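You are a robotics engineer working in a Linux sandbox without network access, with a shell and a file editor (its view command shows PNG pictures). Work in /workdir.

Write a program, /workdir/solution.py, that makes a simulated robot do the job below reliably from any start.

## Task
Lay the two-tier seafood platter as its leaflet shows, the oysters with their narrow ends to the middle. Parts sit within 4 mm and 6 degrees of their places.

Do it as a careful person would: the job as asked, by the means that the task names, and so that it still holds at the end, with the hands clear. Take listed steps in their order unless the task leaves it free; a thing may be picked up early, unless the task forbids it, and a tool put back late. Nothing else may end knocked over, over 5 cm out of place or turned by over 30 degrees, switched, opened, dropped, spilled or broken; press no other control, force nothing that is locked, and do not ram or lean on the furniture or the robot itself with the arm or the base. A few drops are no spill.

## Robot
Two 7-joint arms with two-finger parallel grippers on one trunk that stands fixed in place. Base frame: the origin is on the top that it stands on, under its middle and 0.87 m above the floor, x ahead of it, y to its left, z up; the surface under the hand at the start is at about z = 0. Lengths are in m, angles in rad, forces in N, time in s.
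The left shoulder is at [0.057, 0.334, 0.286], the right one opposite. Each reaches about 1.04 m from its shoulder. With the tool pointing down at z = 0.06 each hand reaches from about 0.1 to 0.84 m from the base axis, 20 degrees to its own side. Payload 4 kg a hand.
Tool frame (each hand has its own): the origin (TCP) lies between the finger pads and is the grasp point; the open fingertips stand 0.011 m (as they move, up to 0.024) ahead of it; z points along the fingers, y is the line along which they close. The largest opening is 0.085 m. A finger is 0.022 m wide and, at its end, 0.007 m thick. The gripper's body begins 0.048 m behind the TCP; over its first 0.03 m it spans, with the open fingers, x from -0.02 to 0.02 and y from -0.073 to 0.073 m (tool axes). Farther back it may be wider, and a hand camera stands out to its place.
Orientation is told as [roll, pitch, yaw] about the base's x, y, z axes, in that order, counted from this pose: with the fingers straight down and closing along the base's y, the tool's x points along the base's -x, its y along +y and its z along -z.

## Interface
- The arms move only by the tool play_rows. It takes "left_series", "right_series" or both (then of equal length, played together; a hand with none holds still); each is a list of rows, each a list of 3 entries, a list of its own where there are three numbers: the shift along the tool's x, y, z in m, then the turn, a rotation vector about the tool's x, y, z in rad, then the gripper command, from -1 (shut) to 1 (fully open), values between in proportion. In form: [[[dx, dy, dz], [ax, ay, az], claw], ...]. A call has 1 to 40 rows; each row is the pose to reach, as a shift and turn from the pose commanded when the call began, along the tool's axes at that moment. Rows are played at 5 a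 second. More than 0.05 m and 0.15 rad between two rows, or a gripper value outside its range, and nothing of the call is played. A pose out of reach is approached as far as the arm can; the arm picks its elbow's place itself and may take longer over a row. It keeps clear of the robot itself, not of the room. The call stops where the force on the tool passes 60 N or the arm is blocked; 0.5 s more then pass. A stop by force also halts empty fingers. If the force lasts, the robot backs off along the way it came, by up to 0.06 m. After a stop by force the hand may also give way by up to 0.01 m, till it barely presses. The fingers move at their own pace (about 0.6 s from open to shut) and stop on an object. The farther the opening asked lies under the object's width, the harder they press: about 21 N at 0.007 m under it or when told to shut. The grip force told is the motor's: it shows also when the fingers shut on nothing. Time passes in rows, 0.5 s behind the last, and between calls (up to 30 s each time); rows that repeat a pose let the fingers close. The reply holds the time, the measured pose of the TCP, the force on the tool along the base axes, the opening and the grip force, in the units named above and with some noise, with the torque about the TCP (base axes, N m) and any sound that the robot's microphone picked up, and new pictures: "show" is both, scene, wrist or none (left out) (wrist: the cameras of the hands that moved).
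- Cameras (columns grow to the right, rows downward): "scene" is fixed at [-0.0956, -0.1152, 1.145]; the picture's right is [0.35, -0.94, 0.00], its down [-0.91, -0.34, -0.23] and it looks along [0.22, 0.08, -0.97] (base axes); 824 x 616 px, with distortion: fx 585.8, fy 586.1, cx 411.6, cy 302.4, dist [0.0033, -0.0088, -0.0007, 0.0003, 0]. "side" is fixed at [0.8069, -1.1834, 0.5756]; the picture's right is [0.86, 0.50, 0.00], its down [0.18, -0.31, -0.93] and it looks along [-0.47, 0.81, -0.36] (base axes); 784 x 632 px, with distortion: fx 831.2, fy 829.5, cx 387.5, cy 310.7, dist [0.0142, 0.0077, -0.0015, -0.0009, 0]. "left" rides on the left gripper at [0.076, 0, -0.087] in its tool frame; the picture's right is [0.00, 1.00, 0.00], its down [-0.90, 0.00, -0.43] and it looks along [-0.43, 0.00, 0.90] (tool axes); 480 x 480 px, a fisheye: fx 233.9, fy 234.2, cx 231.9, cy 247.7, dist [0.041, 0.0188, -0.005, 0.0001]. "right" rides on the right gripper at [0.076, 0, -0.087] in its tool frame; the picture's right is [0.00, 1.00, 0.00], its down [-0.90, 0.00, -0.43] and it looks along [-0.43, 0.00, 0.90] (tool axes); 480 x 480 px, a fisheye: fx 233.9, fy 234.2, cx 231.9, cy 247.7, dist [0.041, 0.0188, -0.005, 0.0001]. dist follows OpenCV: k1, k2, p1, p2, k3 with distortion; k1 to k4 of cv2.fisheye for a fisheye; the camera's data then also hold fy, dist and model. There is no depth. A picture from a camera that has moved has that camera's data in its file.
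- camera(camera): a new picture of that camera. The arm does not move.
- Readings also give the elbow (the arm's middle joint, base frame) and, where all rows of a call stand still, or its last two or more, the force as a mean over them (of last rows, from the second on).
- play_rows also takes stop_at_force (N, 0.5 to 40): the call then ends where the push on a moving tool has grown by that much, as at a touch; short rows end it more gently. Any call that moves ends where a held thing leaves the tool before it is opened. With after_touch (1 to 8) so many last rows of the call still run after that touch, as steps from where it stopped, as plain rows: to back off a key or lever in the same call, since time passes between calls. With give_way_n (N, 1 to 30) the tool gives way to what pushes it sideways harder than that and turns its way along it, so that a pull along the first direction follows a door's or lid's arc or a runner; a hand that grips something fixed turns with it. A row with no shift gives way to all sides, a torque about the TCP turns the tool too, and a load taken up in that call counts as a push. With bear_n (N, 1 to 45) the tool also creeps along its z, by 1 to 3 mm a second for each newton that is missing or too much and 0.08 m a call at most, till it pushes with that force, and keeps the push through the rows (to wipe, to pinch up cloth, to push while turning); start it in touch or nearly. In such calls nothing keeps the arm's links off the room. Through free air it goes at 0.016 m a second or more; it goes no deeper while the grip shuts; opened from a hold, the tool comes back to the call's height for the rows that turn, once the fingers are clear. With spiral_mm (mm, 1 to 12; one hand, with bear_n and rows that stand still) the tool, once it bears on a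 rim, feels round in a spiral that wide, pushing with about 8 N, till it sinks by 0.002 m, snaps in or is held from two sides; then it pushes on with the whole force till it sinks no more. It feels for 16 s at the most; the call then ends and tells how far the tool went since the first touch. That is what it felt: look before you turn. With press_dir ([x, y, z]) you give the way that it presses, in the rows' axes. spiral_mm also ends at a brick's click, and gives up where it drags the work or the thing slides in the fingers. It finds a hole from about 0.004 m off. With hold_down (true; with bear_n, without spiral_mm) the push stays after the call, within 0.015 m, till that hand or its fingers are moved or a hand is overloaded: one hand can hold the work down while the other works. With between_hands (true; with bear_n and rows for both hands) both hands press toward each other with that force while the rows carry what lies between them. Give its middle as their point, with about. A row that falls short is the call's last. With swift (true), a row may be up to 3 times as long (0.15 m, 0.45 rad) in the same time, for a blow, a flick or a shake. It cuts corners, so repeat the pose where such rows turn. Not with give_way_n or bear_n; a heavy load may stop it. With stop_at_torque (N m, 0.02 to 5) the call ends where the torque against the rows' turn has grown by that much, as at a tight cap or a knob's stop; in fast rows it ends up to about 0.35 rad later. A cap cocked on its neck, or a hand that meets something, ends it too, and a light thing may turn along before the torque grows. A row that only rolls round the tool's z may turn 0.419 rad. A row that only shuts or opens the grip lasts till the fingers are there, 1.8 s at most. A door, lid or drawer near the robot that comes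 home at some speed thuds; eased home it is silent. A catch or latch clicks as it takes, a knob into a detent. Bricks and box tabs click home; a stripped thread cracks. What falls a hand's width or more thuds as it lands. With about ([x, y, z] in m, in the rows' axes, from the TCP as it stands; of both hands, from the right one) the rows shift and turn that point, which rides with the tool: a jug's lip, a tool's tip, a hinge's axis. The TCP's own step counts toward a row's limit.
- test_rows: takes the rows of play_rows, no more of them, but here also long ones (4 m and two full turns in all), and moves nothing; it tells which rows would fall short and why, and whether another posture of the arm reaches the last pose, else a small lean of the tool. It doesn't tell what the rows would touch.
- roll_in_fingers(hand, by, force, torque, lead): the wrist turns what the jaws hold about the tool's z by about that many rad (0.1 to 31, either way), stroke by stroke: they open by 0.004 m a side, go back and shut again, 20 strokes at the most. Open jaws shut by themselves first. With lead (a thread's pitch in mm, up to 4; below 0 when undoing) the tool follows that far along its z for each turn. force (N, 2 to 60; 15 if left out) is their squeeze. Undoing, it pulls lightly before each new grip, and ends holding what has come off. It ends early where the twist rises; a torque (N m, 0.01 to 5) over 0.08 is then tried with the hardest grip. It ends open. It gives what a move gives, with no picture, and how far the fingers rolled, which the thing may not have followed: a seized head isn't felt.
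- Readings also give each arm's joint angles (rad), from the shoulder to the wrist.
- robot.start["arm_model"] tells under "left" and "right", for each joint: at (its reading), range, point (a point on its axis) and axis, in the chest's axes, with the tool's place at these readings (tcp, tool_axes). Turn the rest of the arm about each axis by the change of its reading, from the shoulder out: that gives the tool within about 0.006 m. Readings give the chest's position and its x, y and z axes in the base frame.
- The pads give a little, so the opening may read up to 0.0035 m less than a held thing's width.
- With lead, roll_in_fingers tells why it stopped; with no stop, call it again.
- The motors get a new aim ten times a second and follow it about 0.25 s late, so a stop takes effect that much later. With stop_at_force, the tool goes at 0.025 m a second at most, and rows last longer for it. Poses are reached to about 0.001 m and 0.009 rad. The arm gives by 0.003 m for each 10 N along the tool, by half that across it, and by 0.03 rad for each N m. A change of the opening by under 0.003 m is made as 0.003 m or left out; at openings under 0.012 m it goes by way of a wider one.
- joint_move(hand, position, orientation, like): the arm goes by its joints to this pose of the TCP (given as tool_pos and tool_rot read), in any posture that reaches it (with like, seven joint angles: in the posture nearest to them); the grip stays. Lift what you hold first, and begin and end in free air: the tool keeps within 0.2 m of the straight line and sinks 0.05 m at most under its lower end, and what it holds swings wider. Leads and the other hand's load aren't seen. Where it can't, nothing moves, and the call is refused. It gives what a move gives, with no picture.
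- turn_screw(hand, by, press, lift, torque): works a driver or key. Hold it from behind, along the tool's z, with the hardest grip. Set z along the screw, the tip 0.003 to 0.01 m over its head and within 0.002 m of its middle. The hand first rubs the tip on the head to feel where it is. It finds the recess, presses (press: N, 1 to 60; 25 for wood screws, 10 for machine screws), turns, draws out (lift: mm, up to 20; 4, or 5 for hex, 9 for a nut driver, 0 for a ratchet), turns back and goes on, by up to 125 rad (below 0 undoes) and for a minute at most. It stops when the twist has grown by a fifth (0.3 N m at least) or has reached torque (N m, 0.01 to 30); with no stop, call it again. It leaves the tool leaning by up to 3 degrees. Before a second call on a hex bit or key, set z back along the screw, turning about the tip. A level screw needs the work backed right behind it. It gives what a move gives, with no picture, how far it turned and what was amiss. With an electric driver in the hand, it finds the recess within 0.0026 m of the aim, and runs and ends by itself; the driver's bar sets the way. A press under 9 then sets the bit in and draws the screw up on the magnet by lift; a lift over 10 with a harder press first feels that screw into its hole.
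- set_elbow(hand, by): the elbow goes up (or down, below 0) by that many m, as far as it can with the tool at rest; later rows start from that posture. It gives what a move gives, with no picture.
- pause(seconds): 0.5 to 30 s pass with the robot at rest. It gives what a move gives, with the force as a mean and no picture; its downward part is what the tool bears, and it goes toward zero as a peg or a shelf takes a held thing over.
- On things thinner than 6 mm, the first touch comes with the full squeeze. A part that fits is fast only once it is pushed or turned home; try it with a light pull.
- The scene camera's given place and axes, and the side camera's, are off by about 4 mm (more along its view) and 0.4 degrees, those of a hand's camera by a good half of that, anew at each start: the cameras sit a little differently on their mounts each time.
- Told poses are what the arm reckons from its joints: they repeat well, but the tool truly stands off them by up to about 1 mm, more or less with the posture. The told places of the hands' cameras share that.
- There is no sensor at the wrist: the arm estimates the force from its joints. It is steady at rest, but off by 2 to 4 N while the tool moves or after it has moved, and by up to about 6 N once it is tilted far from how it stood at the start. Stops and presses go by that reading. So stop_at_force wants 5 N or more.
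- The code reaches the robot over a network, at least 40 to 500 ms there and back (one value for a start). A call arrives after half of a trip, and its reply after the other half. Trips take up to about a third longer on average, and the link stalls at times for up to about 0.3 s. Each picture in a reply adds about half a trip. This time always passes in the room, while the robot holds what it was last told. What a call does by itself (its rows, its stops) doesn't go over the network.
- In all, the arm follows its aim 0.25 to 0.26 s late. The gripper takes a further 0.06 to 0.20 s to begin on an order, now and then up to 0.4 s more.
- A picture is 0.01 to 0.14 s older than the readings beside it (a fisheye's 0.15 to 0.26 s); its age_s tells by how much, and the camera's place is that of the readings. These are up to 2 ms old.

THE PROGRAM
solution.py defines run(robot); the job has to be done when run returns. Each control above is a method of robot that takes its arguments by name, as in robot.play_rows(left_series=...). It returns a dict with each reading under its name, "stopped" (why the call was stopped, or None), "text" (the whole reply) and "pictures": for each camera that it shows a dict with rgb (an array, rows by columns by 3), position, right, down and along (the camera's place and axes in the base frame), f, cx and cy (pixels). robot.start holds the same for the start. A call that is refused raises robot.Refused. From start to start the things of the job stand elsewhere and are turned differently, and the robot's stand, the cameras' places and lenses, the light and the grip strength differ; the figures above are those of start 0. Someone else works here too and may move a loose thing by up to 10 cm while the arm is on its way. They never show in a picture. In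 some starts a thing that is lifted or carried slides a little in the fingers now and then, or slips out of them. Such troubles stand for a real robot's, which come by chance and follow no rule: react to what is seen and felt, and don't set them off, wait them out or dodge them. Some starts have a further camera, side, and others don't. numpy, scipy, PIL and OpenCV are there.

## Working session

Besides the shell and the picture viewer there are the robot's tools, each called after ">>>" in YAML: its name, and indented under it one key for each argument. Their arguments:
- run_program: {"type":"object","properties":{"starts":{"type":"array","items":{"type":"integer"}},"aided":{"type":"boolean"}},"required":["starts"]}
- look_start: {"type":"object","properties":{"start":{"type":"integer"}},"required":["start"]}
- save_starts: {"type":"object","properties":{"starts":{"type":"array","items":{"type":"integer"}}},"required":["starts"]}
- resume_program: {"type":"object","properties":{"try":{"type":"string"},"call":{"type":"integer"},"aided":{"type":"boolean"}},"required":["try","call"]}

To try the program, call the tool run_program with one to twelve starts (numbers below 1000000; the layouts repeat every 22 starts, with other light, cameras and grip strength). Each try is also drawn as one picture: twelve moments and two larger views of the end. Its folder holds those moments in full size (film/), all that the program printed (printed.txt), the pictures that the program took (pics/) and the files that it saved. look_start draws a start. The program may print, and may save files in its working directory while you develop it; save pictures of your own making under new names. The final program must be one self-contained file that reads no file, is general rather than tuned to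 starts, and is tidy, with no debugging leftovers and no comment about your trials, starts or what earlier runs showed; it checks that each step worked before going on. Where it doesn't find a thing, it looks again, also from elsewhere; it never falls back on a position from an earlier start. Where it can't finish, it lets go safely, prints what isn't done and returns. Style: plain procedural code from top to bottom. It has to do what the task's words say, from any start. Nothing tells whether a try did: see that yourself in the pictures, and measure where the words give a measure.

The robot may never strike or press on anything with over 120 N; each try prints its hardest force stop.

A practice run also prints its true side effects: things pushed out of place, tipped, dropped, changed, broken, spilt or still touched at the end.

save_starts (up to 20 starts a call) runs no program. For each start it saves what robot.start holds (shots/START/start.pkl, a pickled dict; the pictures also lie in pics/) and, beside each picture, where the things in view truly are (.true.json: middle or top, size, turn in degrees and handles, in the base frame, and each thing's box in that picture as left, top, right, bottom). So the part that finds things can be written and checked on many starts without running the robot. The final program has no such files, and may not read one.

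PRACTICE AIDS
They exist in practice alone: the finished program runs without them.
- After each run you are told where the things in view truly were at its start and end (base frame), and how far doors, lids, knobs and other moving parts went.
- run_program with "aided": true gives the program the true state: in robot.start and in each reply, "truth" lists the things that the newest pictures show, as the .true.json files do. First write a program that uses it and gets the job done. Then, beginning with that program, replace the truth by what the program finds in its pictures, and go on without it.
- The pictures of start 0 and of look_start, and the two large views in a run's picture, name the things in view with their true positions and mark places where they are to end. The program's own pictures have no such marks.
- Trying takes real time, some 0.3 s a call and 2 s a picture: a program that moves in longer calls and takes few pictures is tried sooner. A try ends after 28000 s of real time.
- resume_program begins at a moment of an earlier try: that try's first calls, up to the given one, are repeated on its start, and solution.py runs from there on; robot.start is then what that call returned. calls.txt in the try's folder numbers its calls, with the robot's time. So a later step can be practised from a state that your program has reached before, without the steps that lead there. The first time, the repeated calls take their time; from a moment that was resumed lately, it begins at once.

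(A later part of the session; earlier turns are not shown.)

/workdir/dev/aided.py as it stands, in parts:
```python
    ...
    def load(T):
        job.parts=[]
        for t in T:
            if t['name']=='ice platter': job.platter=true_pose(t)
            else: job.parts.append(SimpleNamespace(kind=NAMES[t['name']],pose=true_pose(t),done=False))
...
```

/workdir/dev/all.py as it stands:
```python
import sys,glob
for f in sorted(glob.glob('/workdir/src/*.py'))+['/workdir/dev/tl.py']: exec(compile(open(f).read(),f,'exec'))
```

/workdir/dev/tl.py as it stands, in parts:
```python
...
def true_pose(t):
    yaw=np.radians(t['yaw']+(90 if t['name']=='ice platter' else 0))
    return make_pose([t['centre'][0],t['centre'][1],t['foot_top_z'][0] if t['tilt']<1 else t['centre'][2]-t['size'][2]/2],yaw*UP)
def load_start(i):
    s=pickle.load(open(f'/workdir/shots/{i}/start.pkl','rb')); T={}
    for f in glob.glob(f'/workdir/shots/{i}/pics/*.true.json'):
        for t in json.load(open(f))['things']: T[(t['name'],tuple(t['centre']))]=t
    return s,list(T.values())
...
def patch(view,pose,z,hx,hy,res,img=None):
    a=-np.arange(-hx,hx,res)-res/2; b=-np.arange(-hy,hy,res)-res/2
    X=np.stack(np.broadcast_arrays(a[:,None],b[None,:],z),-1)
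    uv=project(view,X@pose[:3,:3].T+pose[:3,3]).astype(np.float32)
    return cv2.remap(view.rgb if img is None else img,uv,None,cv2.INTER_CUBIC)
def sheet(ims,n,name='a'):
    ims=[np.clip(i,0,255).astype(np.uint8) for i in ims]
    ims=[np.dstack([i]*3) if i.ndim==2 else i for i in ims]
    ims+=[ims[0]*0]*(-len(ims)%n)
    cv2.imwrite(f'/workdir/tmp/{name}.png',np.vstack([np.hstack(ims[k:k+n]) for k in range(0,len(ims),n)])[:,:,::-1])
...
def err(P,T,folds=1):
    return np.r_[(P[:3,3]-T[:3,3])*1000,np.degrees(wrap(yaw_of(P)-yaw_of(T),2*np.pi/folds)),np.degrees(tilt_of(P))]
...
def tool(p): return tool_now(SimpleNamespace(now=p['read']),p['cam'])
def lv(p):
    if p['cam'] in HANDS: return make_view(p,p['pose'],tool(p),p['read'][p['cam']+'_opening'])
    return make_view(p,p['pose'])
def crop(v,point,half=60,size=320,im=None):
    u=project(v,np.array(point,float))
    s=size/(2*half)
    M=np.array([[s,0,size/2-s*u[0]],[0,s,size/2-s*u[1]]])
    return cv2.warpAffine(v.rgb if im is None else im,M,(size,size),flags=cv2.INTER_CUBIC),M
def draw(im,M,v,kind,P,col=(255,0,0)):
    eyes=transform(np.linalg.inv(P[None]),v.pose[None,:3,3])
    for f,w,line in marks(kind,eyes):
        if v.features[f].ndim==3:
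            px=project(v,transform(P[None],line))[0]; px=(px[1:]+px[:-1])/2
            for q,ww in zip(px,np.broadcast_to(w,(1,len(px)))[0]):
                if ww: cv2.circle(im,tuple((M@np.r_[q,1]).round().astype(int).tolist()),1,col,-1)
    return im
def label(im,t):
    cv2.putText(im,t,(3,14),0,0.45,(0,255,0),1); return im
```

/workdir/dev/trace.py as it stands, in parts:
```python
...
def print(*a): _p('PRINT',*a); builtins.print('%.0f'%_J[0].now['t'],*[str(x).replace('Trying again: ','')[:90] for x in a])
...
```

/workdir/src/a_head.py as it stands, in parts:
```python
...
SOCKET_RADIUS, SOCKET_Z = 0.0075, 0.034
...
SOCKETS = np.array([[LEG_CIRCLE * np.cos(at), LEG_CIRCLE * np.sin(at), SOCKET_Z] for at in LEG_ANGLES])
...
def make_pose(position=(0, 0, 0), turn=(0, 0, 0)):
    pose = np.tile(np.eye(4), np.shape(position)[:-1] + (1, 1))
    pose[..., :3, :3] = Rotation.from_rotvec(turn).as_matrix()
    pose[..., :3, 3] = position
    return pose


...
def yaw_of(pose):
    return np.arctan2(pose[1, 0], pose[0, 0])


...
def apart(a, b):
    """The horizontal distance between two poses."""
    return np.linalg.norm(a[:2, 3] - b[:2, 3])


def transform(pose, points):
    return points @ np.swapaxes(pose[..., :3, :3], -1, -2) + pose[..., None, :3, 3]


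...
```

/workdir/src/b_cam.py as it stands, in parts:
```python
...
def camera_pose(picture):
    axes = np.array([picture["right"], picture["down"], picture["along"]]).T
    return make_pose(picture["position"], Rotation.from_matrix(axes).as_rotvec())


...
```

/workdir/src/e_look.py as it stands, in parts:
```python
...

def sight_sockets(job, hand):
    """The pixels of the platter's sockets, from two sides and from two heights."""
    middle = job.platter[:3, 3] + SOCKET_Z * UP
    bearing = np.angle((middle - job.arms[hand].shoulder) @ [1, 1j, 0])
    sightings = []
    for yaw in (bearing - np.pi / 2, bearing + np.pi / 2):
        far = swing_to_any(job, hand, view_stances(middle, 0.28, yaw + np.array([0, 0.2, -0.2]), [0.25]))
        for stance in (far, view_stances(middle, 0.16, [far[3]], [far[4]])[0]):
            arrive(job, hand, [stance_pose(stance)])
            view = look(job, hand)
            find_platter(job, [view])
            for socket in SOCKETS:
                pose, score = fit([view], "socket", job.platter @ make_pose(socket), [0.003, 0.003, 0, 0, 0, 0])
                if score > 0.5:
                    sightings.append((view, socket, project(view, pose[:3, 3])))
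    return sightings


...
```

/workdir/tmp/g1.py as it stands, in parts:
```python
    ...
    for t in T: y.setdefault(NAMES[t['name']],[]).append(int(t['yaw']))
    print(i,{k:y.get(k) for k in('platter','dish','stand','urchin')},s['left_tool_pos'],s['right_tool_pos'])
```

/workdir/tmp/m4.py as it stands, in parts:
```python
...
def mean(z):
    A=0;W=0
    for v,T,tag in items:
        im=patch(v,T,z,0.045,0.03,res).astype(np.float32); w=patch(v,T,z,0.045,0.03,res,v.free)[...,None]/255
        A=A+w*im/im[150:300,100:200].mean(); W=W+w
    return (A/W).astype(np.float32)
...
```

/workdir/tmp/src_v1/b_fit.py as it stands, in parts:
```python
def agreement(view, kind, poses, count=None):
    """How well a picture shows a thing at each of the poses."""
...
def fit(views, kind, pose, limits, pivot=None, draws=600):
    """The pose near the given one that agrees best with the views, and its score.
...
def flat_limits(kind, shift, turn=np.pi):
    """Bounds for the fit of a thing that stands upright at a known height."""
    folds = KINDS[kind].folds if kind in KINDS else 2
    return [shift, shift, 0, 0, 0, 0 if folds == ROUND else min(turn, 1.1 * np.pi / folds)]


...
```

View /workdir/tmp/a.png

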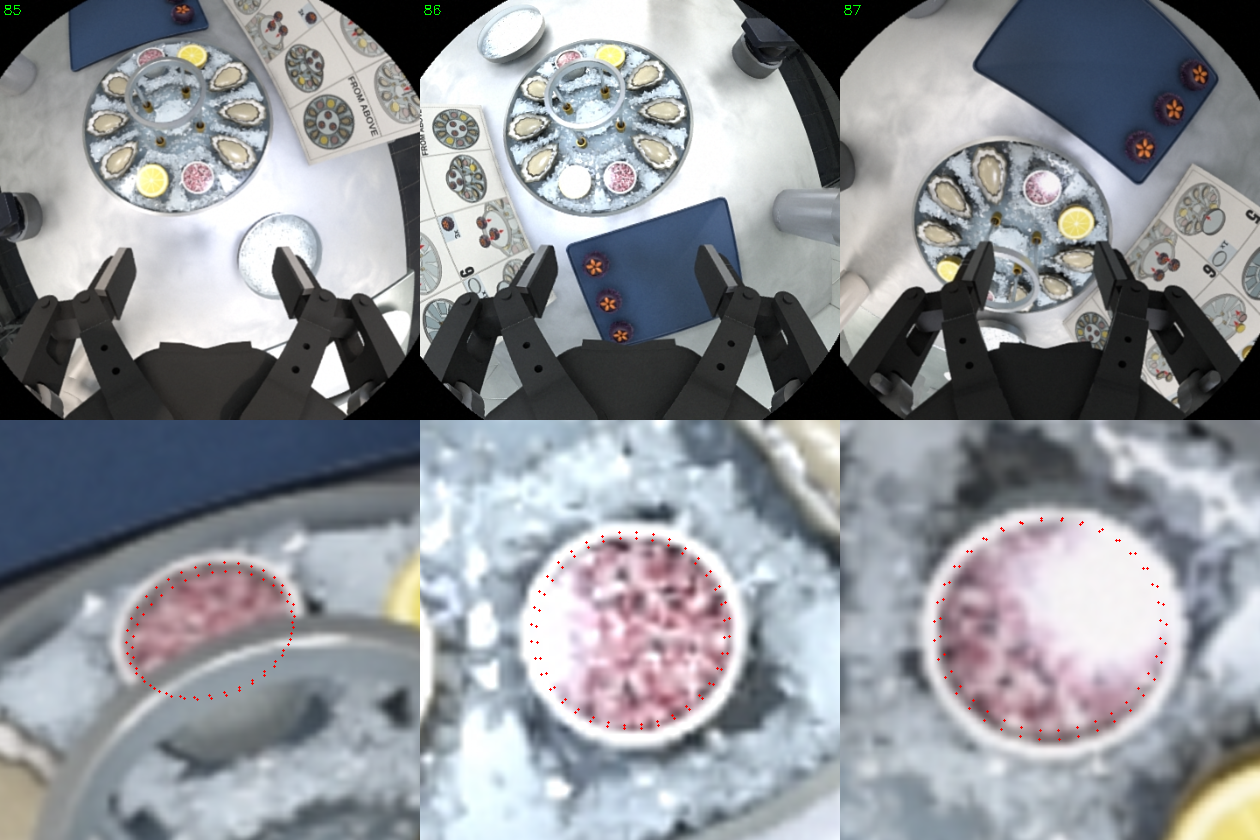

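```bash
cd /workdir && cat > dev/ev.sh <<'EOF'
# usage: ev.sh run from to [width]
awk -v a=$2 -v b=$3 '$1>=a && $1<=b' /workdir/runs/$1/out.txt | grep -v "track_platter" | sed 's/ view_of / /; s/ t0\.0)/)/g; s/\.0 y/ y/g' | cut -c1-${4:-150}
EOF
for a in "1 190 226" "7 290 327" "7 655 680" "7 715 744" "13 605 634" "16 215 250"; do set -- $a; echo "--- $1"; sh dev/ev.sh 010_start$1 $2 $3 130 | grep -v "take_hold\|survey"; done
```

```text
--- 1
 193.1 approach lemon (284.5,-293.8,0 y0.0) right pick [ 0.286 -0.294  0.035  6.021  0.14 ] place [0.378 0.146 0.051 6.014 0.14 ] 
 194.7 notice *lemon:0.96(283.9,-294.0,0 y0.0) lemon:0.96(283.9,-294.0,0 y0.0) pot:1.10(292.4,-186.2,0 y0.0)
 199.1 notice *lemon:1.09(284.1,-294.3,0 y0.0) lemon:1.09(284.1,-294.3,0 y0.0) pot:1.07(292.7,-185.9,0 y0.0)
 206.0 holding True 0.0473 12.0
 215.8 #29 right carry
 215.8 pose_in_hand shift [-5.283 -0.084  3.252] turn [ 0.225 -6.007 -1.106] score [0.97]
 221.9 lower -3.5 [-0.4, -0.7, 2.3]
 221.9 holding True 0.0473 12.3
 221.9 #30 right true_up
--- 7
 292.4 notice *oyster:0.91(207.7,373.8,4 y15.2) oyster:0.91(207.7,373.8,4 y15.1) oyster:0.93(195.1,445.4,4 y9.6) oyster:0.79(298.1
 300.4 holding True 0.0479 8.7
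 310.3 #44 left carry
 310.3 pose_in_hand shift [ 2.179 -0.005 -3.027] turn [-0.167  0.433  0.32 ] score [0.917]
 317.3 lower 2.2 [-1.4, 0.2, 3.0]
 317.3 holding True 0.0479 8.8
 317.3 #45 left true_up
 323.4 lower 2.0 [-2.5, 0.8, 2.8]
--- 7
 662.2 approach stand (160.5,-239.4,0.4 y4.6 t4.8) right pick [ 0.203 -0.261  0.101  7.346  0.367] place [0.431 0.015 0.116 7.285 
 664.2 notice *stand:0.77(164.2,-238.5,0 y4.8) stand:0.77(164.2,-238.5,0 y4.8)
 667.6 notice *stand:0.73(163.6,-239.4,0 y4.1) stand:0.73(163.6,-239.4,0 y4.1)
 674.4 holding True 0.0079 22.8
 678.7 #90 right move_part
 678.7 notice *stand:0.70(155.5,-241.8,0 y12.7) stand:0.70(155.5,-241.8,0 y12.7)
 678.7 PRINT Trying again: the grip on the stand is not good
--- 7
 715.8 notice *stand:0.81(156.0,-242.6,0 y12.3) stand:0.81(156.0,-242.6,0 y12.3)
 718.8 notice *stand:0.74(156.2,-242.8,0 y11.3) stand:0.74(156.2,-242.8,0 y11.2)
 725.0 holding True 0.0079 22.5
 727.9 #96 right carry
 727.9 pose_in_hand shift [ 0.231  0.083 -1.069] turn [-0.112 -0.074  0.223] score [0.731]
 732.7 #97 right carry
 732.7 pose_in_hand shift [ 0.098  0.102 -0.235] turn [-0.117 -0.283  0.041] score [0.558]
 740.0 lower 1.2 [2.0, 0.6, 3.3]
 740.0 holding True 0.0079 22.5
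 743.9 #98 right move_part
 743.9 notice *stand:0.47(392.9,43.7,19.1 y-0.8 t3.6) stand:0.54(388.5,39.1,16 y-20.7)
 743.9 misplacement 1.35 ('stand', 0, 0.0) (392.9,43.7,19.1 y-0.8 t3.6)
 743.9 PRINT Trying again: the stand is not in its place yet
--- 13
 609.7 holding True 0.048 10.9
 621.9 #73 left carry
 621.9 pose_in_hand shift [ 0.096 -0.164  0.   ] turn [-0.    -0.     0.054] score [0.784]
 629.1 lower 0.2 [1.1, 1.2, 1.9]
 629.1 holding True 0.048 11.3
 629.1 #74 left true_up
 633.7 #75 left move_part
 633.7 notice *oyster:0.89(216.5,68.0,16 y160.4) oyster:0.89(216.5,68.0,16 y160.3)
 633.7 misplacement 0.77 ('oyster', 162, 0.112) (216.5,68.0,16 y160.4)
 633.7 PRINT Trying again: the oyster is not in its place yet
--- 16
 216.9 notice *lemon:1.10(289.1,-391.7,0 y0.0) lemon:1.10(289.1,-391.7,0 y0.0) dish:0.48(362.2,-241.8,-14.1 y-0.6 t1.7) dish:0.73(
 224.0 holding True 0.0466 15.7
 231.6 #30 right carry
 231.6 pose_in_hand shift [-5.466  0.215  3.427] turn [ 0.224 -5.677 -2.229] score [0.959]
 238.6 lower -3.5 [0.5, -1.7, 2.3]
 238.6 holding True 0.0466 15.7
 238.6 #31 right true_up
 245.2 lower -3.8 [0.2, -1.7, 1.7]
 249.4 #32 right move_part
 249.4 notice *lemon:1.07(306.7,-26.8,16 y-0.3) lemon:1.07(306.7,-26.8,16 y0.0) lemon:0.48(429.5,131.7,16 y0.0) pot:0.74(375.2,-53
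 249.4 misplacement 0.69 ('lemon', 234, 0.112) (306.7,-26.8,16 y-0.3)
 249.4 PRINT Trying again: the lemon is not in its place yet
```

```bash
cd /workdir && sh dev/ev.sh 010_start11 0 1780 170 | grep "approach\|PRINT\|glide\|pose_in\|lower\|holding F\|misplacement [0-9.]* (" | grep -v "shift \[ *-\?0\.[0-9]* *-\?0\.[0-9]* *-\?0\. " | cut -c1-150 | awk '$1>500' | head -70
```

```text
 500.5 lower 0.1 [-0.9, 0.9, 0.5]
 505.2 misplacement 0.24 ('oyster', 162, 0.112) (246.4,50.5,16 y162.9)
 516.1 approach oyster (259.1,417.1,4 y2.4) left pick [0.266 0.417 0.036 0.043 0.14 ] place [ 0.242 -0.021  0.048 -2.815  0.14 ] cost 1.4
 536.5 glide stopped in row 10 (left hand): the held thing left the tool; the commanded pose is now the measured one
 536.5 holding False 0.0428 0.2
 659.7 PRINT Trying again: stopped in row 10 (left hand): the held thing left the tool; the commanded pose is now the measured one
 685.6 approach oyster (245.9,52.3,16 y162.0) left pick [0.24  0.054 0.047 2.827 0.   ] place [0.242 0.051 0.047 2.835 0.   ] cost 0.0
 710.7 lower 0.1 [-0.2, 1.5, 0.9]
 715.2 misplacement 0.17 ('oyster', 162, 0.112) (247.3,50.3,16 y162.0)
 730.3 approach oyster (459.5,-15.9,16 y-17.4) left pick [ 0.465 -0.018  0.047 -0.304  0.   ] place [ 0.466 -0.018  0.047 -0.302  0.   ] cost 0.0
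 754.0 lower 0.1 [0.4, 2.2, 1.3]
 759.0 misplacement 0.09 ('oyster', 342, 0.112) (459.8,-18.2,16 y-17.4)
 779.2 approach oyster (350.9,340.6,19.8 y-40.6 t1.8) left pick [ 0.356  0.336  0.052 -0.709  0.14 ] place [ 0.241 -0.023  0.048 -2.815  0.14 ] cost 0
 786.1 PRINT Trying again: things round the oyster have moved
 826.0 approach oyster (247.0,52.0,16 y160.9) left pick [0.241 0.054 0.047 2.808 0.   ] place [0.242 0.05  0.047 2.837 0.   ] cost 0.0
 850.1 lower -0.0 [0.1, 2.2, 2.1]
 854.7 misplacement 0.12 ('oyster', 162, 0.112) (246.3,49.8,16 y162.5)
 864.7 approach oyster (364.6,335.4,4 y-50.0) left pick [ 0.369  0.33   0.036 -0.873  0.14 ] place [ 0.242 -0.021  0.048 -2.814  0.14 ] cost 1.7
 866.5 PRINT Trying again: things round the oyster have moved
 909.2 approach oyster (351.5,340.5,25.1 y-40.9 t4.5) left pick [ 0.356  0.336  0.058 -0.713  0.14 ] place [ 0.242 -0.023  0.048 -2.818  0.14 ] cost 0
 916.1 PRINT Trying again: things round the oyster have moved
 960.3 approach oyster (364.9,335.3,4 y-49.9) left pick [ 0.369  0.33   0.036 -0.87   0.14 ] place [ 0.242 -0.023  0.048 -2.82   0.14 ] cost 1.8
 962.1 PRINT Trying again: things round the oyster have moved
 995.2 approach oyster (352.3,339.7,23.8 y-40.5 t2.5) left pick [0.357 0.336 0.055 2.434 0.   ] place [0.467 0.052 0.047 3.463 0.   ] cost 0.9
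1023.4 lower 0.2 [0.0, 1.0, 0.1]
1027.9 misplacement 0.34 ('oyster', 18, 0.112) (461.2,50.7,16 y18.4)
1035.3 approach oyster (369.4,274.1,4 y-2.4) left pick [0.375 0.274 0.035 3.1   0.   ] place [ 0.242 -0.024  0.047  0.324  0.   ] cost 1.1
1066.3 lower 0.1 [-0.2, 2.0, 1.3]
1070.7 misplacement 0.11 ('oyster', 198, 0.112) (247.6,-21.7,16 y-161.4)
1079.8 approach oyster (365.8,346.5,4 y4.9) left pick [0.372 0.347 0.035 3.227 0.   ] place [0.284 0.109 0.047 5.35  0.   ] cost 1.7
1101.7 pose_in_hand shift [ 1.647 -0.316  0.022] turn [ 0.441  3.004 -0.257] score [0.749]
1108.9 lower 0.5 [0.5, 1.3, 1.7]
1113.4 misplacement 0.80 ('oyster', 126, 0.112) (287.3,103.7,16 y126.1)
1113.4 PRINT Trying again: the oyster is not in its place yet
1151.7 approach oyster (287.3,103.7,16 y126.1) left pick [0.284 0.109 0.048 2.201 0.14 ] place [0.285 0.11  0.048 2.205 0.14 ] cost 2.1
1179.0 lower -0.0 [0.1, 1.9, 0.1]
1183.6 misplacement 0.05 ('oyster', 126, 0.112) (287.2,106.2,16 y126.8)
1195.3 approach oyster (462.0,53.8,16 y18.4) left pick [0.468 0.056 0.047 0.32  0.   ] place [0.466 0.055 0.047 0.328 0.   ] cost 1.7
1211.1 glide stopped in row 6 (left hand): the held thing left the tool; the commanded pose is now the measured one
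1211.1 holding False 0.0433 0.1
1215.1 PRINT Trying again: stopped in row 6 (left hand): the held thing left the tool; the commanded pose is now the measured one
1244.2 approach oyster (245.8,50.8,16 y161.6) left pick [0.24  0.053 0.047 2.82  0.   ] place [0.243 0.05  0.047 2.838 0.   ] cost 0.6
1269.6 lower -0.2 [1.1, 1.8, 0.9]
1274.3 misplacement 0.16 ('oyster', 162, 0.112) (246.6,50.4,16 y162.5)
1288.6 approach oyster (464.9,53.7,16 y18.3) left pick [0.471 0.056 0.048 0.319 0.14 ] place [0.466 0.055 0.048 0.327 0.14 ] cost 1.5
1313.7 lower 0.1 [0.5, 1.9, 1.7]
1318.2 misplacement 0.13 ('oyster', 18, 0.112) (459.4,50.9,16 y18.8)
1329.4 approach oyster (363.8,418.3,4 y1.8) left pick [0.37  0.419 0.035 3.173 0.   ] place [ 0.424 -0.079  0.047  2.213  0.   ] cost 1.5
1363.7 lower 0.0 [0.7, 2.4, 1.9]
1368.3 misplacement 0.67 ('oyster', 306, 0.112) (420.9,-75.3,16 y-53.4)
1368.3 PRINT Trying again: the oyster is not in its place yet
1401.9 approach oyster (246.4,52.0,16 y161.6) left pick [0.241 0.054 0.047 2.82  0.   ] place [0.242 0.05  0.047 2.835 0.   ] cost 0.7
1427.4 lower -0.3 [1.3, 2.0, 1.5]
1432.0 misplacement 0.21 ('oyster', 162, 0.112) (246.4,50.4,16 y162.7)
1440.5 approach oyster (420.9,-75.3,16 y-53.4) left pick [ 0.425 -0.081  0.048  2.209 -0.14 ] place [ 0.425 -0.078  0.048  2.213 -0.14 ] cost 2.2
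1466.5 lower 0.1 [0.2, 2.3, 1.1]
1471.0 misplacement 0.26 ('oyster', 306, 0.112) (421.0,-74.2,16 y-53.0)
1503.3 approach oyster (246.3,51.8,16 y161.6) left pick [0.241 0.054 0.047 2.821 0.   ] place [0.242 0.05  0.047 2.837 0.   ] cost 0.7
1529.9 lower -0.0 [0.3, 3.3, 2.5]
1534.5 misplacement 0.08 ('oyster', 162, 0.112) (246.8,50.2,16 y162.2)
1570.0 approach oyster (246.9,51.8,16 y161.3) left pick [0.241 0.054 0.047 2.815 0.   ] place [0.242 0.05  0.047 2.838 0.   ] cost 0.7
1595.9 lower -0.2 [0.4, 1.1, 1.1]
1600.4 misplacement 0.11 ('oyster', 162, 0.112) (246.4,49.8,16 y162.1)
1635.6 approach stand (377.2,-213.4,0 y0.7) right pick [ 0.35  -0.174  0.098  3.743  0.   ] place [0.328 0.054 0.114 3.74  0.   ] cost 0.0
1650.7 pose_in_hand shift [ 0.305 -0.423 -0.878] turn [ 0.065  0.004 -0.203] score [0.854]
1654.7 pose_in_hand shift [ 0.334 -0.402 -0.274] turn [0.079 0.152 0.029] score [0.576]
1662.0 lower 1.3 [-0.8, -1.5, 1.3]
1666.0 misplacement 0.14 ('stand', 0, 0.0) (354.6,17.0,16 y1.3)
1701.6 approach pot (354.4,-93.9,16 y0.6) right pick [ 0.354 -0.094  0.049  2.104  0.   ] place [ 0.356 -0.097  0.049  2.104  0.   ] cost 0.9
1723.8 lower 0.2 [-0.1, -1.5, 0.2]
```

```bash
cd /workdir && cat > tmp/w5.py <<'EOF'
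exec(open('/workdir/dev/all.py').read())
import re
np.set_printoptions(precision=1)
for n in (4,6,7,8,11,12,14,15,16):
    T=true_pose([t for t in load_start(n)[1] if t['name']=='ice platter'][0])
    R={}; cal=[]
    for l in open(f'runs/010_start{n}/out.txt'):
        w=l.split()
        if 'dish is not' in l: break
        if w[1]=='view_of': cam,tag=w[3],w[4]
        if w[1] in('track_platter','calibrate'):
            x=list(map(float,re.findall(r'-?\d+\.\d*',l)))
            e=np.array([x[1]-T[0,3]*1000,x[2]-T[1,3]*1000,x[4]-np.degrees(yaw_of(T))])
            if w[1]=='calibrate': cal.append(f'{w[2]} {e} {np.array(x[-3:])}')
            elif x[-1]>0.69: R.setdefault((cam,tag=='inspect'),[]).append(e)
    print(n,cal)
    for k,e in sorted(R.items()): print('    ',k,len(e),np.mean(e,0),np.std(e,0),np.abs(e).max(0))
EOF
python3 tmp/w5.py
```

```text
4 ['left [-0.1 -0.1 -0.3] [ 77.7   0.6 -88.8]', 'right [-0.1  0.4 -0.3] [ 78.4   0.2 -90.8]']
     ('left', False) 2 [ 0.2 -0.3 -0.3] [0.5 0.  0. ] [0.6 0.3 0.4]
     ('left', True) 26 [ 0.2 -0.1 -0.3] [0.2 0.2 0.1] [0.6 0.6 0.5]
     ('right', False) 8 [ 0.1  0.2 -0.4] [0.3 0.2 0.1] [0.4 0.7 0.6]
     ('right', True) 26 [ 0.2  0.8 -0.5] [0.2 0.2 0.1] [0.9 1.1 0.6]
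6 ['left [-0.7  0.7  0.2] [ 73.3  -2.  -86.1]', 'right [-0.1 -0.5  0.3] [ 74.4  -0.2 -87.3]']
     ('left', False) 6 [-0.5  0.6  0.3] [0.2 0.2 0. ] [0.8 0.8 0.3]
     ('left', True) 11 [-1.1  0.9  0.3] [0.2 0.2 0.1] [1.5 1.2 0.4]
     ('right', False) 10 [-0.3 -0.6  0.4] [0.1 0.2 0. ] [0.4 0.8 0.5]
     ('right', True) 11 [-0.8 -0.3  0.4] [0.2 0.2 0.1] [1.1 0.7 0.5]
7 ['left [-0.7  0.7  0.2] [ 75.4  -1.  -89.6]', 'right [-0.4  0.4  0.3] [ 79.7  -1.3 -91.2]']
     ('left', False) 8 [-0.8  0.6  0.2] [0.4 0.3 0.1] [1.4 0.9 0.3]
     ('left', True) 6 [-0.5  0.7  0.2] [0.2 0.2 0.1] [0.7 1.1 0.3]
     ('right', False) 6 [-0.4  0.4  0.3] [0.3 0.3 0.1] [0.7 0.9 0.4]
     ('right', True) 6 [-0.   0.1  0.2] [0.2 0.1 0. ] [0.5 0.2 0.2]
8 ['left [ 0.7  0.3 -0.2] [ 74.7   0.8 -89.2]', 'right [ 0.4 -0.1 -0.5] [ 77.6  -0.6 -89.9]']
     ('left', False) 5 [ 1.   0.2 -0.2] [0.4 0.3 0.1] [1.5 0.5 0.3]
     ('left', True) 3 [ 1.5 -0.1 -0.2] [0.  0.2 0. ] [1.5 0.3 0.3]
     ('right', False) 4 [ 0.4 -0.1 -0.4] [0.3 0.2 0.1] [0.9 0.4 0.5]
     ('right', True) 3 [ 0.3 -0.2 -0.4] [0.2 0.  0.1] [0.6 0.2 0.5]
11 ['left [-0.7 -1.   0.7] [ 73.8  -0.2 -84.8]', 'right [-0.3  0.   0.3] [ 74.5   1.3 -89. ]']
     ('left', False) 26 [-0.4 -0.8  0.7] [0.8 0.8 0.1] [2.6 3.  0.8]
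     ('left', True) 16 [ 0.8 -2.2  0.5] [0.2 0.2 0.1] [1.2 2.5 0.6]
     ('right', False) 8 [-0.2 -0.1  0.4] [0.4 0.2 0.2] [0.9 0.4 0.8]
     ('right', True) 16 [-0.7  0.1  0.3] [0.2 0.1 0.1] [1.  0.3 0.5]
12 ['left [-0.5 -0.3 -0.3] [ 76.9  -2.1 -85.9]', 'right [-0.9 -0.2 -0.3] [ 75.9  -0.5 -88.8]']
     ('left', False) 9 [-0.4 -0.2 -0.2] [0.2 0.6 0.1] [0.7 1.  0.3]
     ('left', True) 5 [ 0.3 -0.1 -0.2] [0.2 0.1 0. ] [0.5 0.2 0.3]
     ('right', False) 6 [-0.6  0.1 -0.3] [0.2 0.4 0.1] [0.9 0.8 0.4]
     ('right', True) 5 [-1.1  0.1 -0.3] [0.2 0.2 0.1] [1.4 0.4 0.4]
14 ['left [ 0.  -0.2 -0.1] [ 75.9   0.8 -90.1]', 'right [ 0.7 -0.4 -0.4] [ 75.8   1.2 -87.8]']
     ('left', False) 6 [ 0.1 -0.6 -0.1] [0.4 0.4 0.1] [0.7 1.1 0.3]
     ('left', True) 3 [ 0.7  0.  -0.1] [0.2 0.4 0. ] [0.9 0.5 0.2]
     ('right', False) 6 [ 0.7 -0.4 -0.3] [0.2 0.1 0.1] [1.  0.6 0.4]
     ('right', True) 3 [ 0.9 -0.2 -0.2] [0.3 0.  0.1] [1.2 0.2 0.4]
15 ['left [ 0.  -0.1  0.2] [ 75.2   3.7 -90. ]', 'right [ 0.3 -0.2  0.4] [ 75.4   0.6 -87. ]']
     ('left', False) 7 [ 0.2 -0.   0.3] [0.3 0.4 0.1] [0.7 0.7 0.4]
     ('left', True) 7 [-0.3 -0.2  0.3] [0.3 0.3 0.1] [0.7 0.6 0.4]
     ('right', False) 4 [ 0.3 -0.7  0.6] [0.1 0.1 0.1] [0.5 0.8 0.7]
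     ('right', True) 7 [-0.7 -0.4  0.5] [0.2 0.1 0.1] [1.1 0.7 0.6]
16 ['left [-0.3 -0.1 -0.3] [ 77.6   0.6 -88.6]', 'right [-0.6 -0.4 -0.2] [ 76.6   1.8 -85.4]']
     ('left', False) 7 [-0.3 -0.3 -0.3] [0.2 0.3 0. ] [0.7 0.6 0.3]
     ('left', True) 4 [-0.5 -0.1 -0.2] [0.2 0.1 0.1] [0.8 0.2 0.3]
     ('right', False) 4 [-0.6 -0.4  0.1] [0.1 0.3 0.1] [0.7 0.8 0.1]
     ('right', True) 4 [-0.9 -0.3 -0.3] [0.2 0.2 0.1] [1.1 0.5 0.4]
```

```bash
cd /workdir && cat > tmp/w6.py <<'EOF'
exec(open('/workdir/dev/all.py').read())
np.set_printoptions(precision=2)
L=pickle.load(open(f'/workdir/runs/010_start11/log.pkl','rb'))
T=true_pose([t for t in load_start(11)[1] if t['name']=='ice platter'][0])@make_pose([-.0003,0,0],[0,0,.006])
ims=[];ims2=[]
sel=[p for p in L if p['cam']=='left' and p['tag']=='sight_sockets']+[p for p in L if p['cam']=='left' and p['tag']=='inspect'][:1]
mount=np.linalg.inv(tool(sel[-1]))@sel[-1]['pose']
for p in sel:
    p['rgb']=cv2.imdecode(p['rgb'],1); p['pose']=tool(p)@mount; v=lv(p)
    out=[]
    for socket in SOCKETS:
        pose, score = fit([v], "socket", T @ make_pose(socket), [0.004, 0.004, 0, 0, 0, 0]); out.append(np.r_[(pose[:2,3]-transform(T,socket)[0,:2])*1000,score])
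    print(p['tag'],p['read']['left_tool_pos'],p['read']['left_tool_rot'],p['read']['left_joint angles'],p['age_s'],'\n    ',np.array(out).ravel())
    ims.append(cv2.resize(p['rgb'],(280,280))); ims2.append(cv2.resize(patch(v,T,SOCKET_Z,.06,.06,.0004),(280,280)))
sheet(ims+ims2,5)
EOF
python3 tmp/w6.py
```

```text
sight_sockets [0.3301, 0.0037, 0.2095] [0.0, 0.252, -2.588] [1.18, 0.374, 0.164, 1.763, 0.225, 1.023, -1.698] 0.222 
     [-1.03 -0.94  0.98 -1.12 -1.32  1.03 -0.56 -1.26  0.94 -0.62 -0.86  0.83]
sight_sockets [0.3198, -0.0028, 0.0902] [0.002, 0.246, -2.586] [1.206, 0.574, 0.173, 1.915, 0.244, 0.684, -1.805] 0.206 
     [-0.75 -0.67  1.09 -0.53 -1.03  0.92  0.01 -1.39  0.97  0.14 -0.9   1.09]
sight_sockets [0.3659, 0.0369, 0.2095] [-0.002, 0.242, 0.944] [0.44, 0.384, -0.195, 1.756, -0.201, 1.016, 1.681] 0.202 
     [-0.94 -1.5   0.87 -0.92 -1.36  0.99 -0.6  -1.4   0.98 -0.57 -1.01  0.79]
sight_sockets [0.3725, 0.0459, 0.0899] [0.0, 0.253, 0.951] [0.415, 0.588, -0.192, 1.906, -0.234, 0.681, 1.796] 0.215 
     [-0.7  -1.16  0.82 -0.5  -0.85  1.01 -0.23 -1.08  1.08  0.08 -0.7   1.06]
inspect [0.3679, 0.1972, 0.242] [-0.007, 0.351, 1.202] [-0.122, 0.202, -0.255, 1.932, -0.325, 1.114, 1.967] 0.211 
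     [ 1.21 -2.07  0.88  0.88 -2.43  0.9   1.07 -2.78  0.87  1.42 -2.18  0.88]
```

```bash
cd /workdir && cat > tmp/w7.py <<'EOF'
exec(open('/workdir/dev/all.py').read())
np.set_printoptions(precision=1)
L=pickle.load(open(f'/workdir/runs/010_start11/log.pkl','rb'))
T=true_pose([t for t in load_start(11)[1] if t['name']=='ice platter'][0])@make_pose([-.0003,0,0],[0,0,.006])
sel=[p for p in L if p['cam']=='left' and p['tag'] in('sight_sockets','inspect','move_part','take_hold','carry') and 1<p['read']['t']<1200]
mount=np.linalg.inv(tool(sel[-1]))@sel[-1]['pose']
R0=Rotation.from_matrix([(np.linalg.inv(tool(p))@camera_pose(p))[:3,:3] for p in sel]).mean()
n=0
for p in sel:
    if apart(tool(p),T)>.2: continue
    p['rgb']=cv2.imdecode(p['rgb'],1); p['pose']=tool(p)@mount; v=lv(p)
    P,s=fit([v],'platter',T,flat_limits('platter',.005,.015))
    d=Rotation.from_matrix(camera_pose(p)[:3,:3]@R0.as_matrix().T@tool(p)[:3,:3].T).as_rotvec()*1000
    if s>.68:
        n+=1
        if n<26: print(int(p['read']['t']),p['tag'][:7],np.array(p['read']['left_tool_pos'])*1000,p['read']['left_tool_rot'],'told-tool mrad',d,'err',err(P,T)[:2],'j1 %.2f j3 %.2f'%tuple(p['read']['left_joint angles'][0:3:2]))
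EOF
python3 tmp/w7.py
```

```text
21 sight_s [330.1   3.7 209.5] [0.0, 0.252, -2.588] told-tool mrad [ 0.3  0.6 -0.7] err [-0.8 -1.1] j1 1.18 j3 0.16
25 sight_s [319.8  -2.8  90.2] [0.002, 0.246, -2.586] told-tool mrad [ 1.2 -0.3 -1.3] err [-0.3 -1. ] j1 1.21 j3 0.17
41 sight_s [365.9  36.9 209.5] [-0.002, 0.242, 0.944] told-tool mrad [-0.9  0.6 -0.1] err [-0.8 -1.3] j1 0.44 j3 -0.20
44 sight_s [372.5  45.9  89.9] [0.0, 0.253, 0.951] told-tool mrad [ 0.6 -0.7  1.2] err [-0.3 -0.9] j1 0.41 j3 -0.19
318 inspect [367.9 197.2 242. ] [-0.007, 0.351, 1.202] told-tool mrad [1.  0.7 1.1] err [ 1.1 -2.4] j1 -0.12 j3 -0.26
416 inspect [368.3 197.4 242.8] [0.0, 0.351, 1.199] told-tool mrad [ 0.8  0.4 -0.5] err [ 1.3 -2.3] j1 -0.12 j3 -0.25
444 carry [468.3 -20.8 149. ] [-0.001, 0.26, -0.306] told-tool mrad [-0.7  0.   0.6] err [-1.6 -1. ] j1 0.39 j3 -0.64
460 move_pa [465.8 -20.3  94.7] [-0.002, 0.258, -0.314] told-tool mrad [1.  1.6 0.1] err [-0.7 -1.1] j1 0.39 j3 -0.61
493 carry [239.4  51.4  94.9] [0.001, 0.258, 2.836] told-tool mrad [-1.1  0.6 -1.1] err [ 0.2 -0.1] j1 1.65 j3 0.61
505 move_pa [239.6  53.2  93.9] [-0.003, 0.266, 2.833] told-tool mrad [ 1.7 -0.4 -0.1] err [ 0.2 -0.5] j1 1.67 j3 0.62
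674 inspect [369.3 197.4 242.1] [0.0, 0.35, 1.199] told-tool mrad [ 0.1 -0.2  0.6] err [ 1.2 -2.1] j1 -0.13 j3 -0.26
687 take_ho [240.2  54.4 200.1] [0.002, -0.002, 2.829] told-tool mrad [ 0.  -0.7  0.8] err [-0.8 -0.3] j1 0.93 j3 -0.07
691 take_ho [239.8  52.2  91.9] [-0.002, 0.005, 2.839] told-tool mrad [-0.2  0.6 -0. ] err [ 0.1 -0.4] j1 0.99 j3 -0.01
704 carry [242.2  50.2  79.9] [0.0, 0.002, 2.833] told-tool mrad [-0.2 -0.1 -0. ] err [ 0.  -0.2] j1 0.98 j3 -0.01
715 move_pa [241.7  52.9  91.9] [0.0, 0.002, 2.824] told-tool mrad [ 0.4  0.5 -0.3] err [-0.  -0.3] j1 0.97 j3 -0.02
732 take_ho [465.5 -17.8 200.2] [-0.003, 0.0, -0.305] told-tool mrad [ 0.2 -0.1  0.1] err [-1.2 -2. ] j1 0.67 j3 -0.07
736 take_ho [464.2 -19.1  91.4] [0.005, 0.0, -0.311] told-tool mrad [0.1 0.9 0.9] err [-0.5 -1.5] j1 0.68 j3 -0.05
747 carry [466.  -18.9  79.5] [-0.005, 0.002, -0.309] told-tool mrad [-0.2 -0.4  0.7] err [-0.5 -1.6] j1 0.68 j3 -0.05
759 move_pa [465.3 -20.4  92.3] [0.002, -0.002, -0.307] told-tool mrad [ 0.8  0.1 -1.3] err [-0.6 -1.8] j1 0.67 j3 -0.07
815 inspect [368.7 196.8 241.9] [-0.005, 0.351, 1.197] told-tool mrad [ 0.7 -0.8  1.4] err [ 0.7 -2.3] j1 -0.12 j3 -0.26
828 take_ho [241.5  53.9 200.4] [0.004, 0.0, 2.805] told-tool mrad [ 1.   0.3 -0.8] err [-0.4 -0.7] j1 0.93 j3 -0.06
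831 take_ho [241.   52.1  91.4] [-0.009, -0.004, 2.832] told-tool mrad [-0.7 -0.9  0. ] err [-0.1 -0.3] j1 0.99 j3 -0.01
843 carry [242.2  50.1  80. ] [-0.004, 0.001, 2.839] told-tool mrad [-0.8 -0.6  1.5] err [-0.2 -0.6] j1 0.99 j3 -0.01
854 move_pa [240.5  52.4  92.6] [0.005, 0.002, 2.819] told-tool mrad [ 0.3  1.5 -0.7] err [ 0.  -0.2] j1 0.96 j3 -0.03
893 inspect [368.3 196.6 242.1] [0.002, 0.348, 1.197] told-tool mrad [ 0.1 -0.8  0.2] err [ 1.  -2.3] j1 -0.11 j3 -0.24
```

```bash
cd /workdir && cat >> dev/tl.py <<'EOF'
def raw(d): return pickle.load(open(f'/workdir/runs/{d}/log.pkl','rb'))
def dv(p):
    p=dict(p); p['rgb']=cv2.imdecode(p['rgb'],1); return lv(p)
EOF
cat > tmp/w1.py <<'EOF'
exec(open('/workdir/dev/all.py').read())
ims=[]
for d,i,xy in (('010_start16',29,(.289,-.392)),('010_start1',28,(.284,-.294))):
    L=raw(d); v=dv(L[i]); P0,s=fit([v],'lemon',make_pose([*xy,0]),flat_limits('lemon',.005)); print(P0[:3,3],s)
    im,M=crop(v,P0[:3]@[0,0,.028,1],70,420); ims.append(label(draw(im,M,v,'lemon',P0),f'{i} {s:.2f}'))
    v2=dv(L[i+1]); P=v2.pose@np.linalg.inv(v.pose)@P0
    im,M=crop(v2,P[:3]@[0,0,.028,1],70,420); ims.append(label(draw(im,M,v2,'lemon',P),f"rigid {agreement(v2,'lemon',P[None])}"))
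    P2,s=fit([v2],'lemon',P,[0.012, 0.003, 0.012, 0.08, 0.6, 0.2],tool(L[i+1])@make_pose([0,0,.01]),draws=8000)
    im,M=crop(v2,P[:3]@[0,0,.028,1],70,420); ims.append(label(draw(im,M,v2,'lemon',P2),f"free {s:.2f}"))
sheet(ims,3)
EOF
python3 tmp/w1.py
```

```text
[ 0.29  -0.392  0.   ] 0.8738567792757495
[ 0.284 -0.294  0.   ] 0.9035033225624542
```

View /workdir/tmp/a.png

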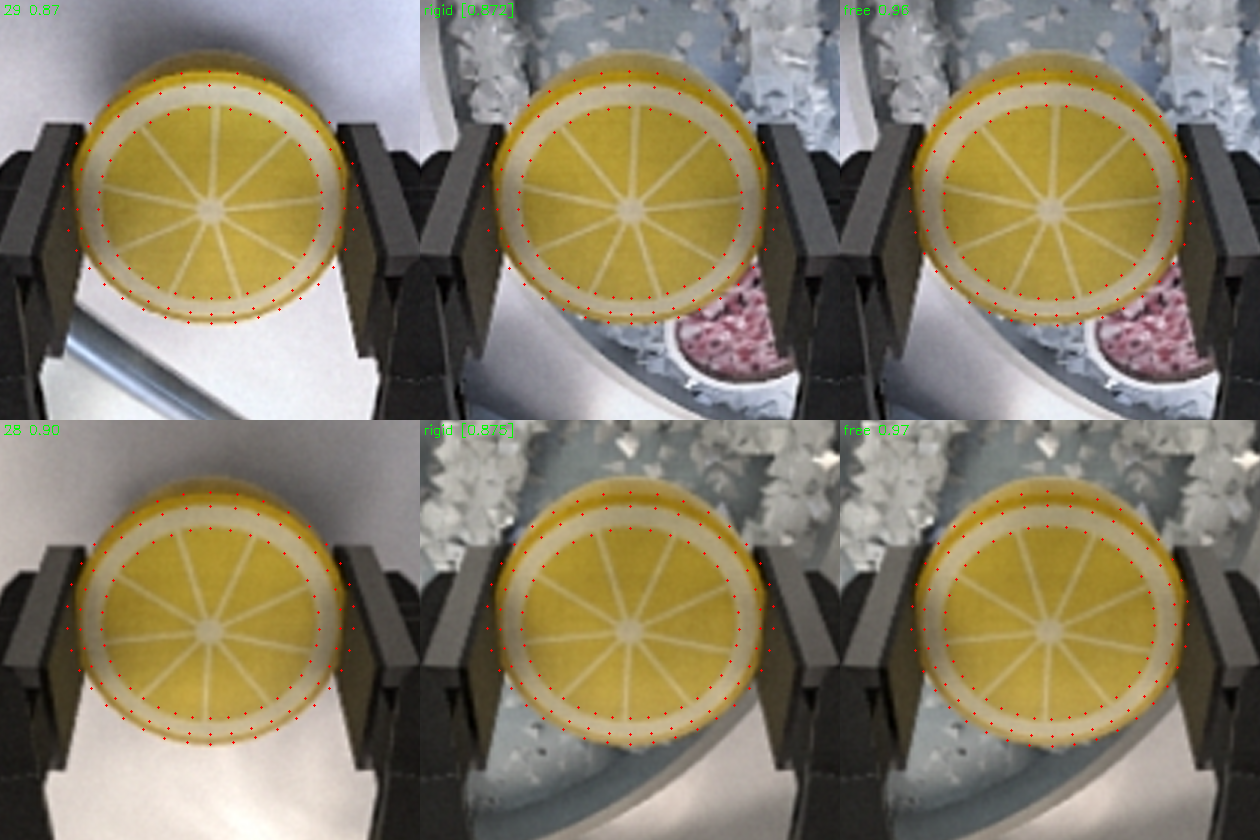

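```bash
cd /workdir && cat > tmp/w8.py <<'EOF'
exec(open('/workdir/dev/all.py').read())
np.set_printoptions(precision=2)
R=[]
for n in (6,7,8,12,14,15,16):
    L=raw(f'010_start{n}'); T=[p['platter'] for p in L if p['tag']=='survey'][0]
    for p in L:
        if p['tag'] not in('carry','true_up','move_part','inspect'): continue
        st=any(k=='stand' and pl for k,P,pl in p['parts'])
        v=dv(p); row=[]
        for so in SOCKETS:
            E=T@make_pose(so)
            if apart(E,v.pose)>1.5*(v.pose[2,3]-E[2,3]): continue
            P,s=fit([v],'socket',E,[.005,.005,0,0,0,0]); row.append((s,apart(P,E)*1000,apart(E,v.pose)/(v.pose[2,3]-E[2,3])))
        R.append((p['tag'],st,row))
        if st and p['tag']=='move_part': break
pickle.dump(R,open('tmp/so.pkl','wb'))
for st in (False,True):
    A=np.array([r for t,s,row in R if s==st for r in row])
    for lo,hi in ((0,.4),(.4,.5),(.5,.6),(.6,.7),(.7,.8),(.8,2)):
        for a,b in ((0,1),(1,1.5)):
            e=A[(A[:,0]>=lo)&(A[:,0]<hi)&(A[:,2]>=a)&(A[:,2]<b),1]
            if len(e): print(st,lo,hi,a,len(e),np.percentile(e,[50,90,100]))
for tag in('carry','true_up','move_part','inspect'):
    print(tag,np.bincount([sum(r[0]>.7 for r in row) for t,s,row in R if t==tag and not s]))
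EOF
python3 tmp/w8.py
```

```text
False 0 0.4 0 38 [3.19 7.05 7.07]
False 0 0.4 1 30 [2.1  5.61 6.28]
False 0.4 0.5 0 6 [1.17 4.88 5.13]
False 0.4 0.5 1 14 [1.31 2.09 2.18]
False 0.5 0.6 0 17 [0.67 4.81 5.77]
False 0.5 0.6 1 20 [1.31 2.27 5.01]
False 0.6 0.7 0 28 [0.55 1.38 2.  ]
False 0.6 0.7 1 49 [0.75 1.41 2.29]
False 0.7 0.8 0 48 [0.86 1.3  2.32]
False 0.7 0.8 1 36 [0.91 1.62 2.51]
False 0.8 2 0 396 [0.56 1.08 1.97]
False 0.8 2 1 63 [0.9  1.33 1.79]
True 0 0.4 0 30 [4.98 5.98 6.85]
True 0 0.4 1 5 [3.58 4.54 5.09]
True 0.4 0.5 0 1 [1.07 1.07 1.07]
True 0.5 0.6 0 2 [1.25 1.47 1.52]
True 0.6 0.7 0 6 [0.84 1.36 1.56]
True 0.7 0.8 0 23 [0.84 1.52 2.22]
True 0.8 2 0 63 [0.8  1.51 2.09]
True 0.8 2 1 1 [0.44 0.44 0.44]
carry [33 17 10  7 21]
true_up [36 14  5 11  6]
move_part [11 23 12 17 18]
inspect [ 0  0  1  0 37]
```

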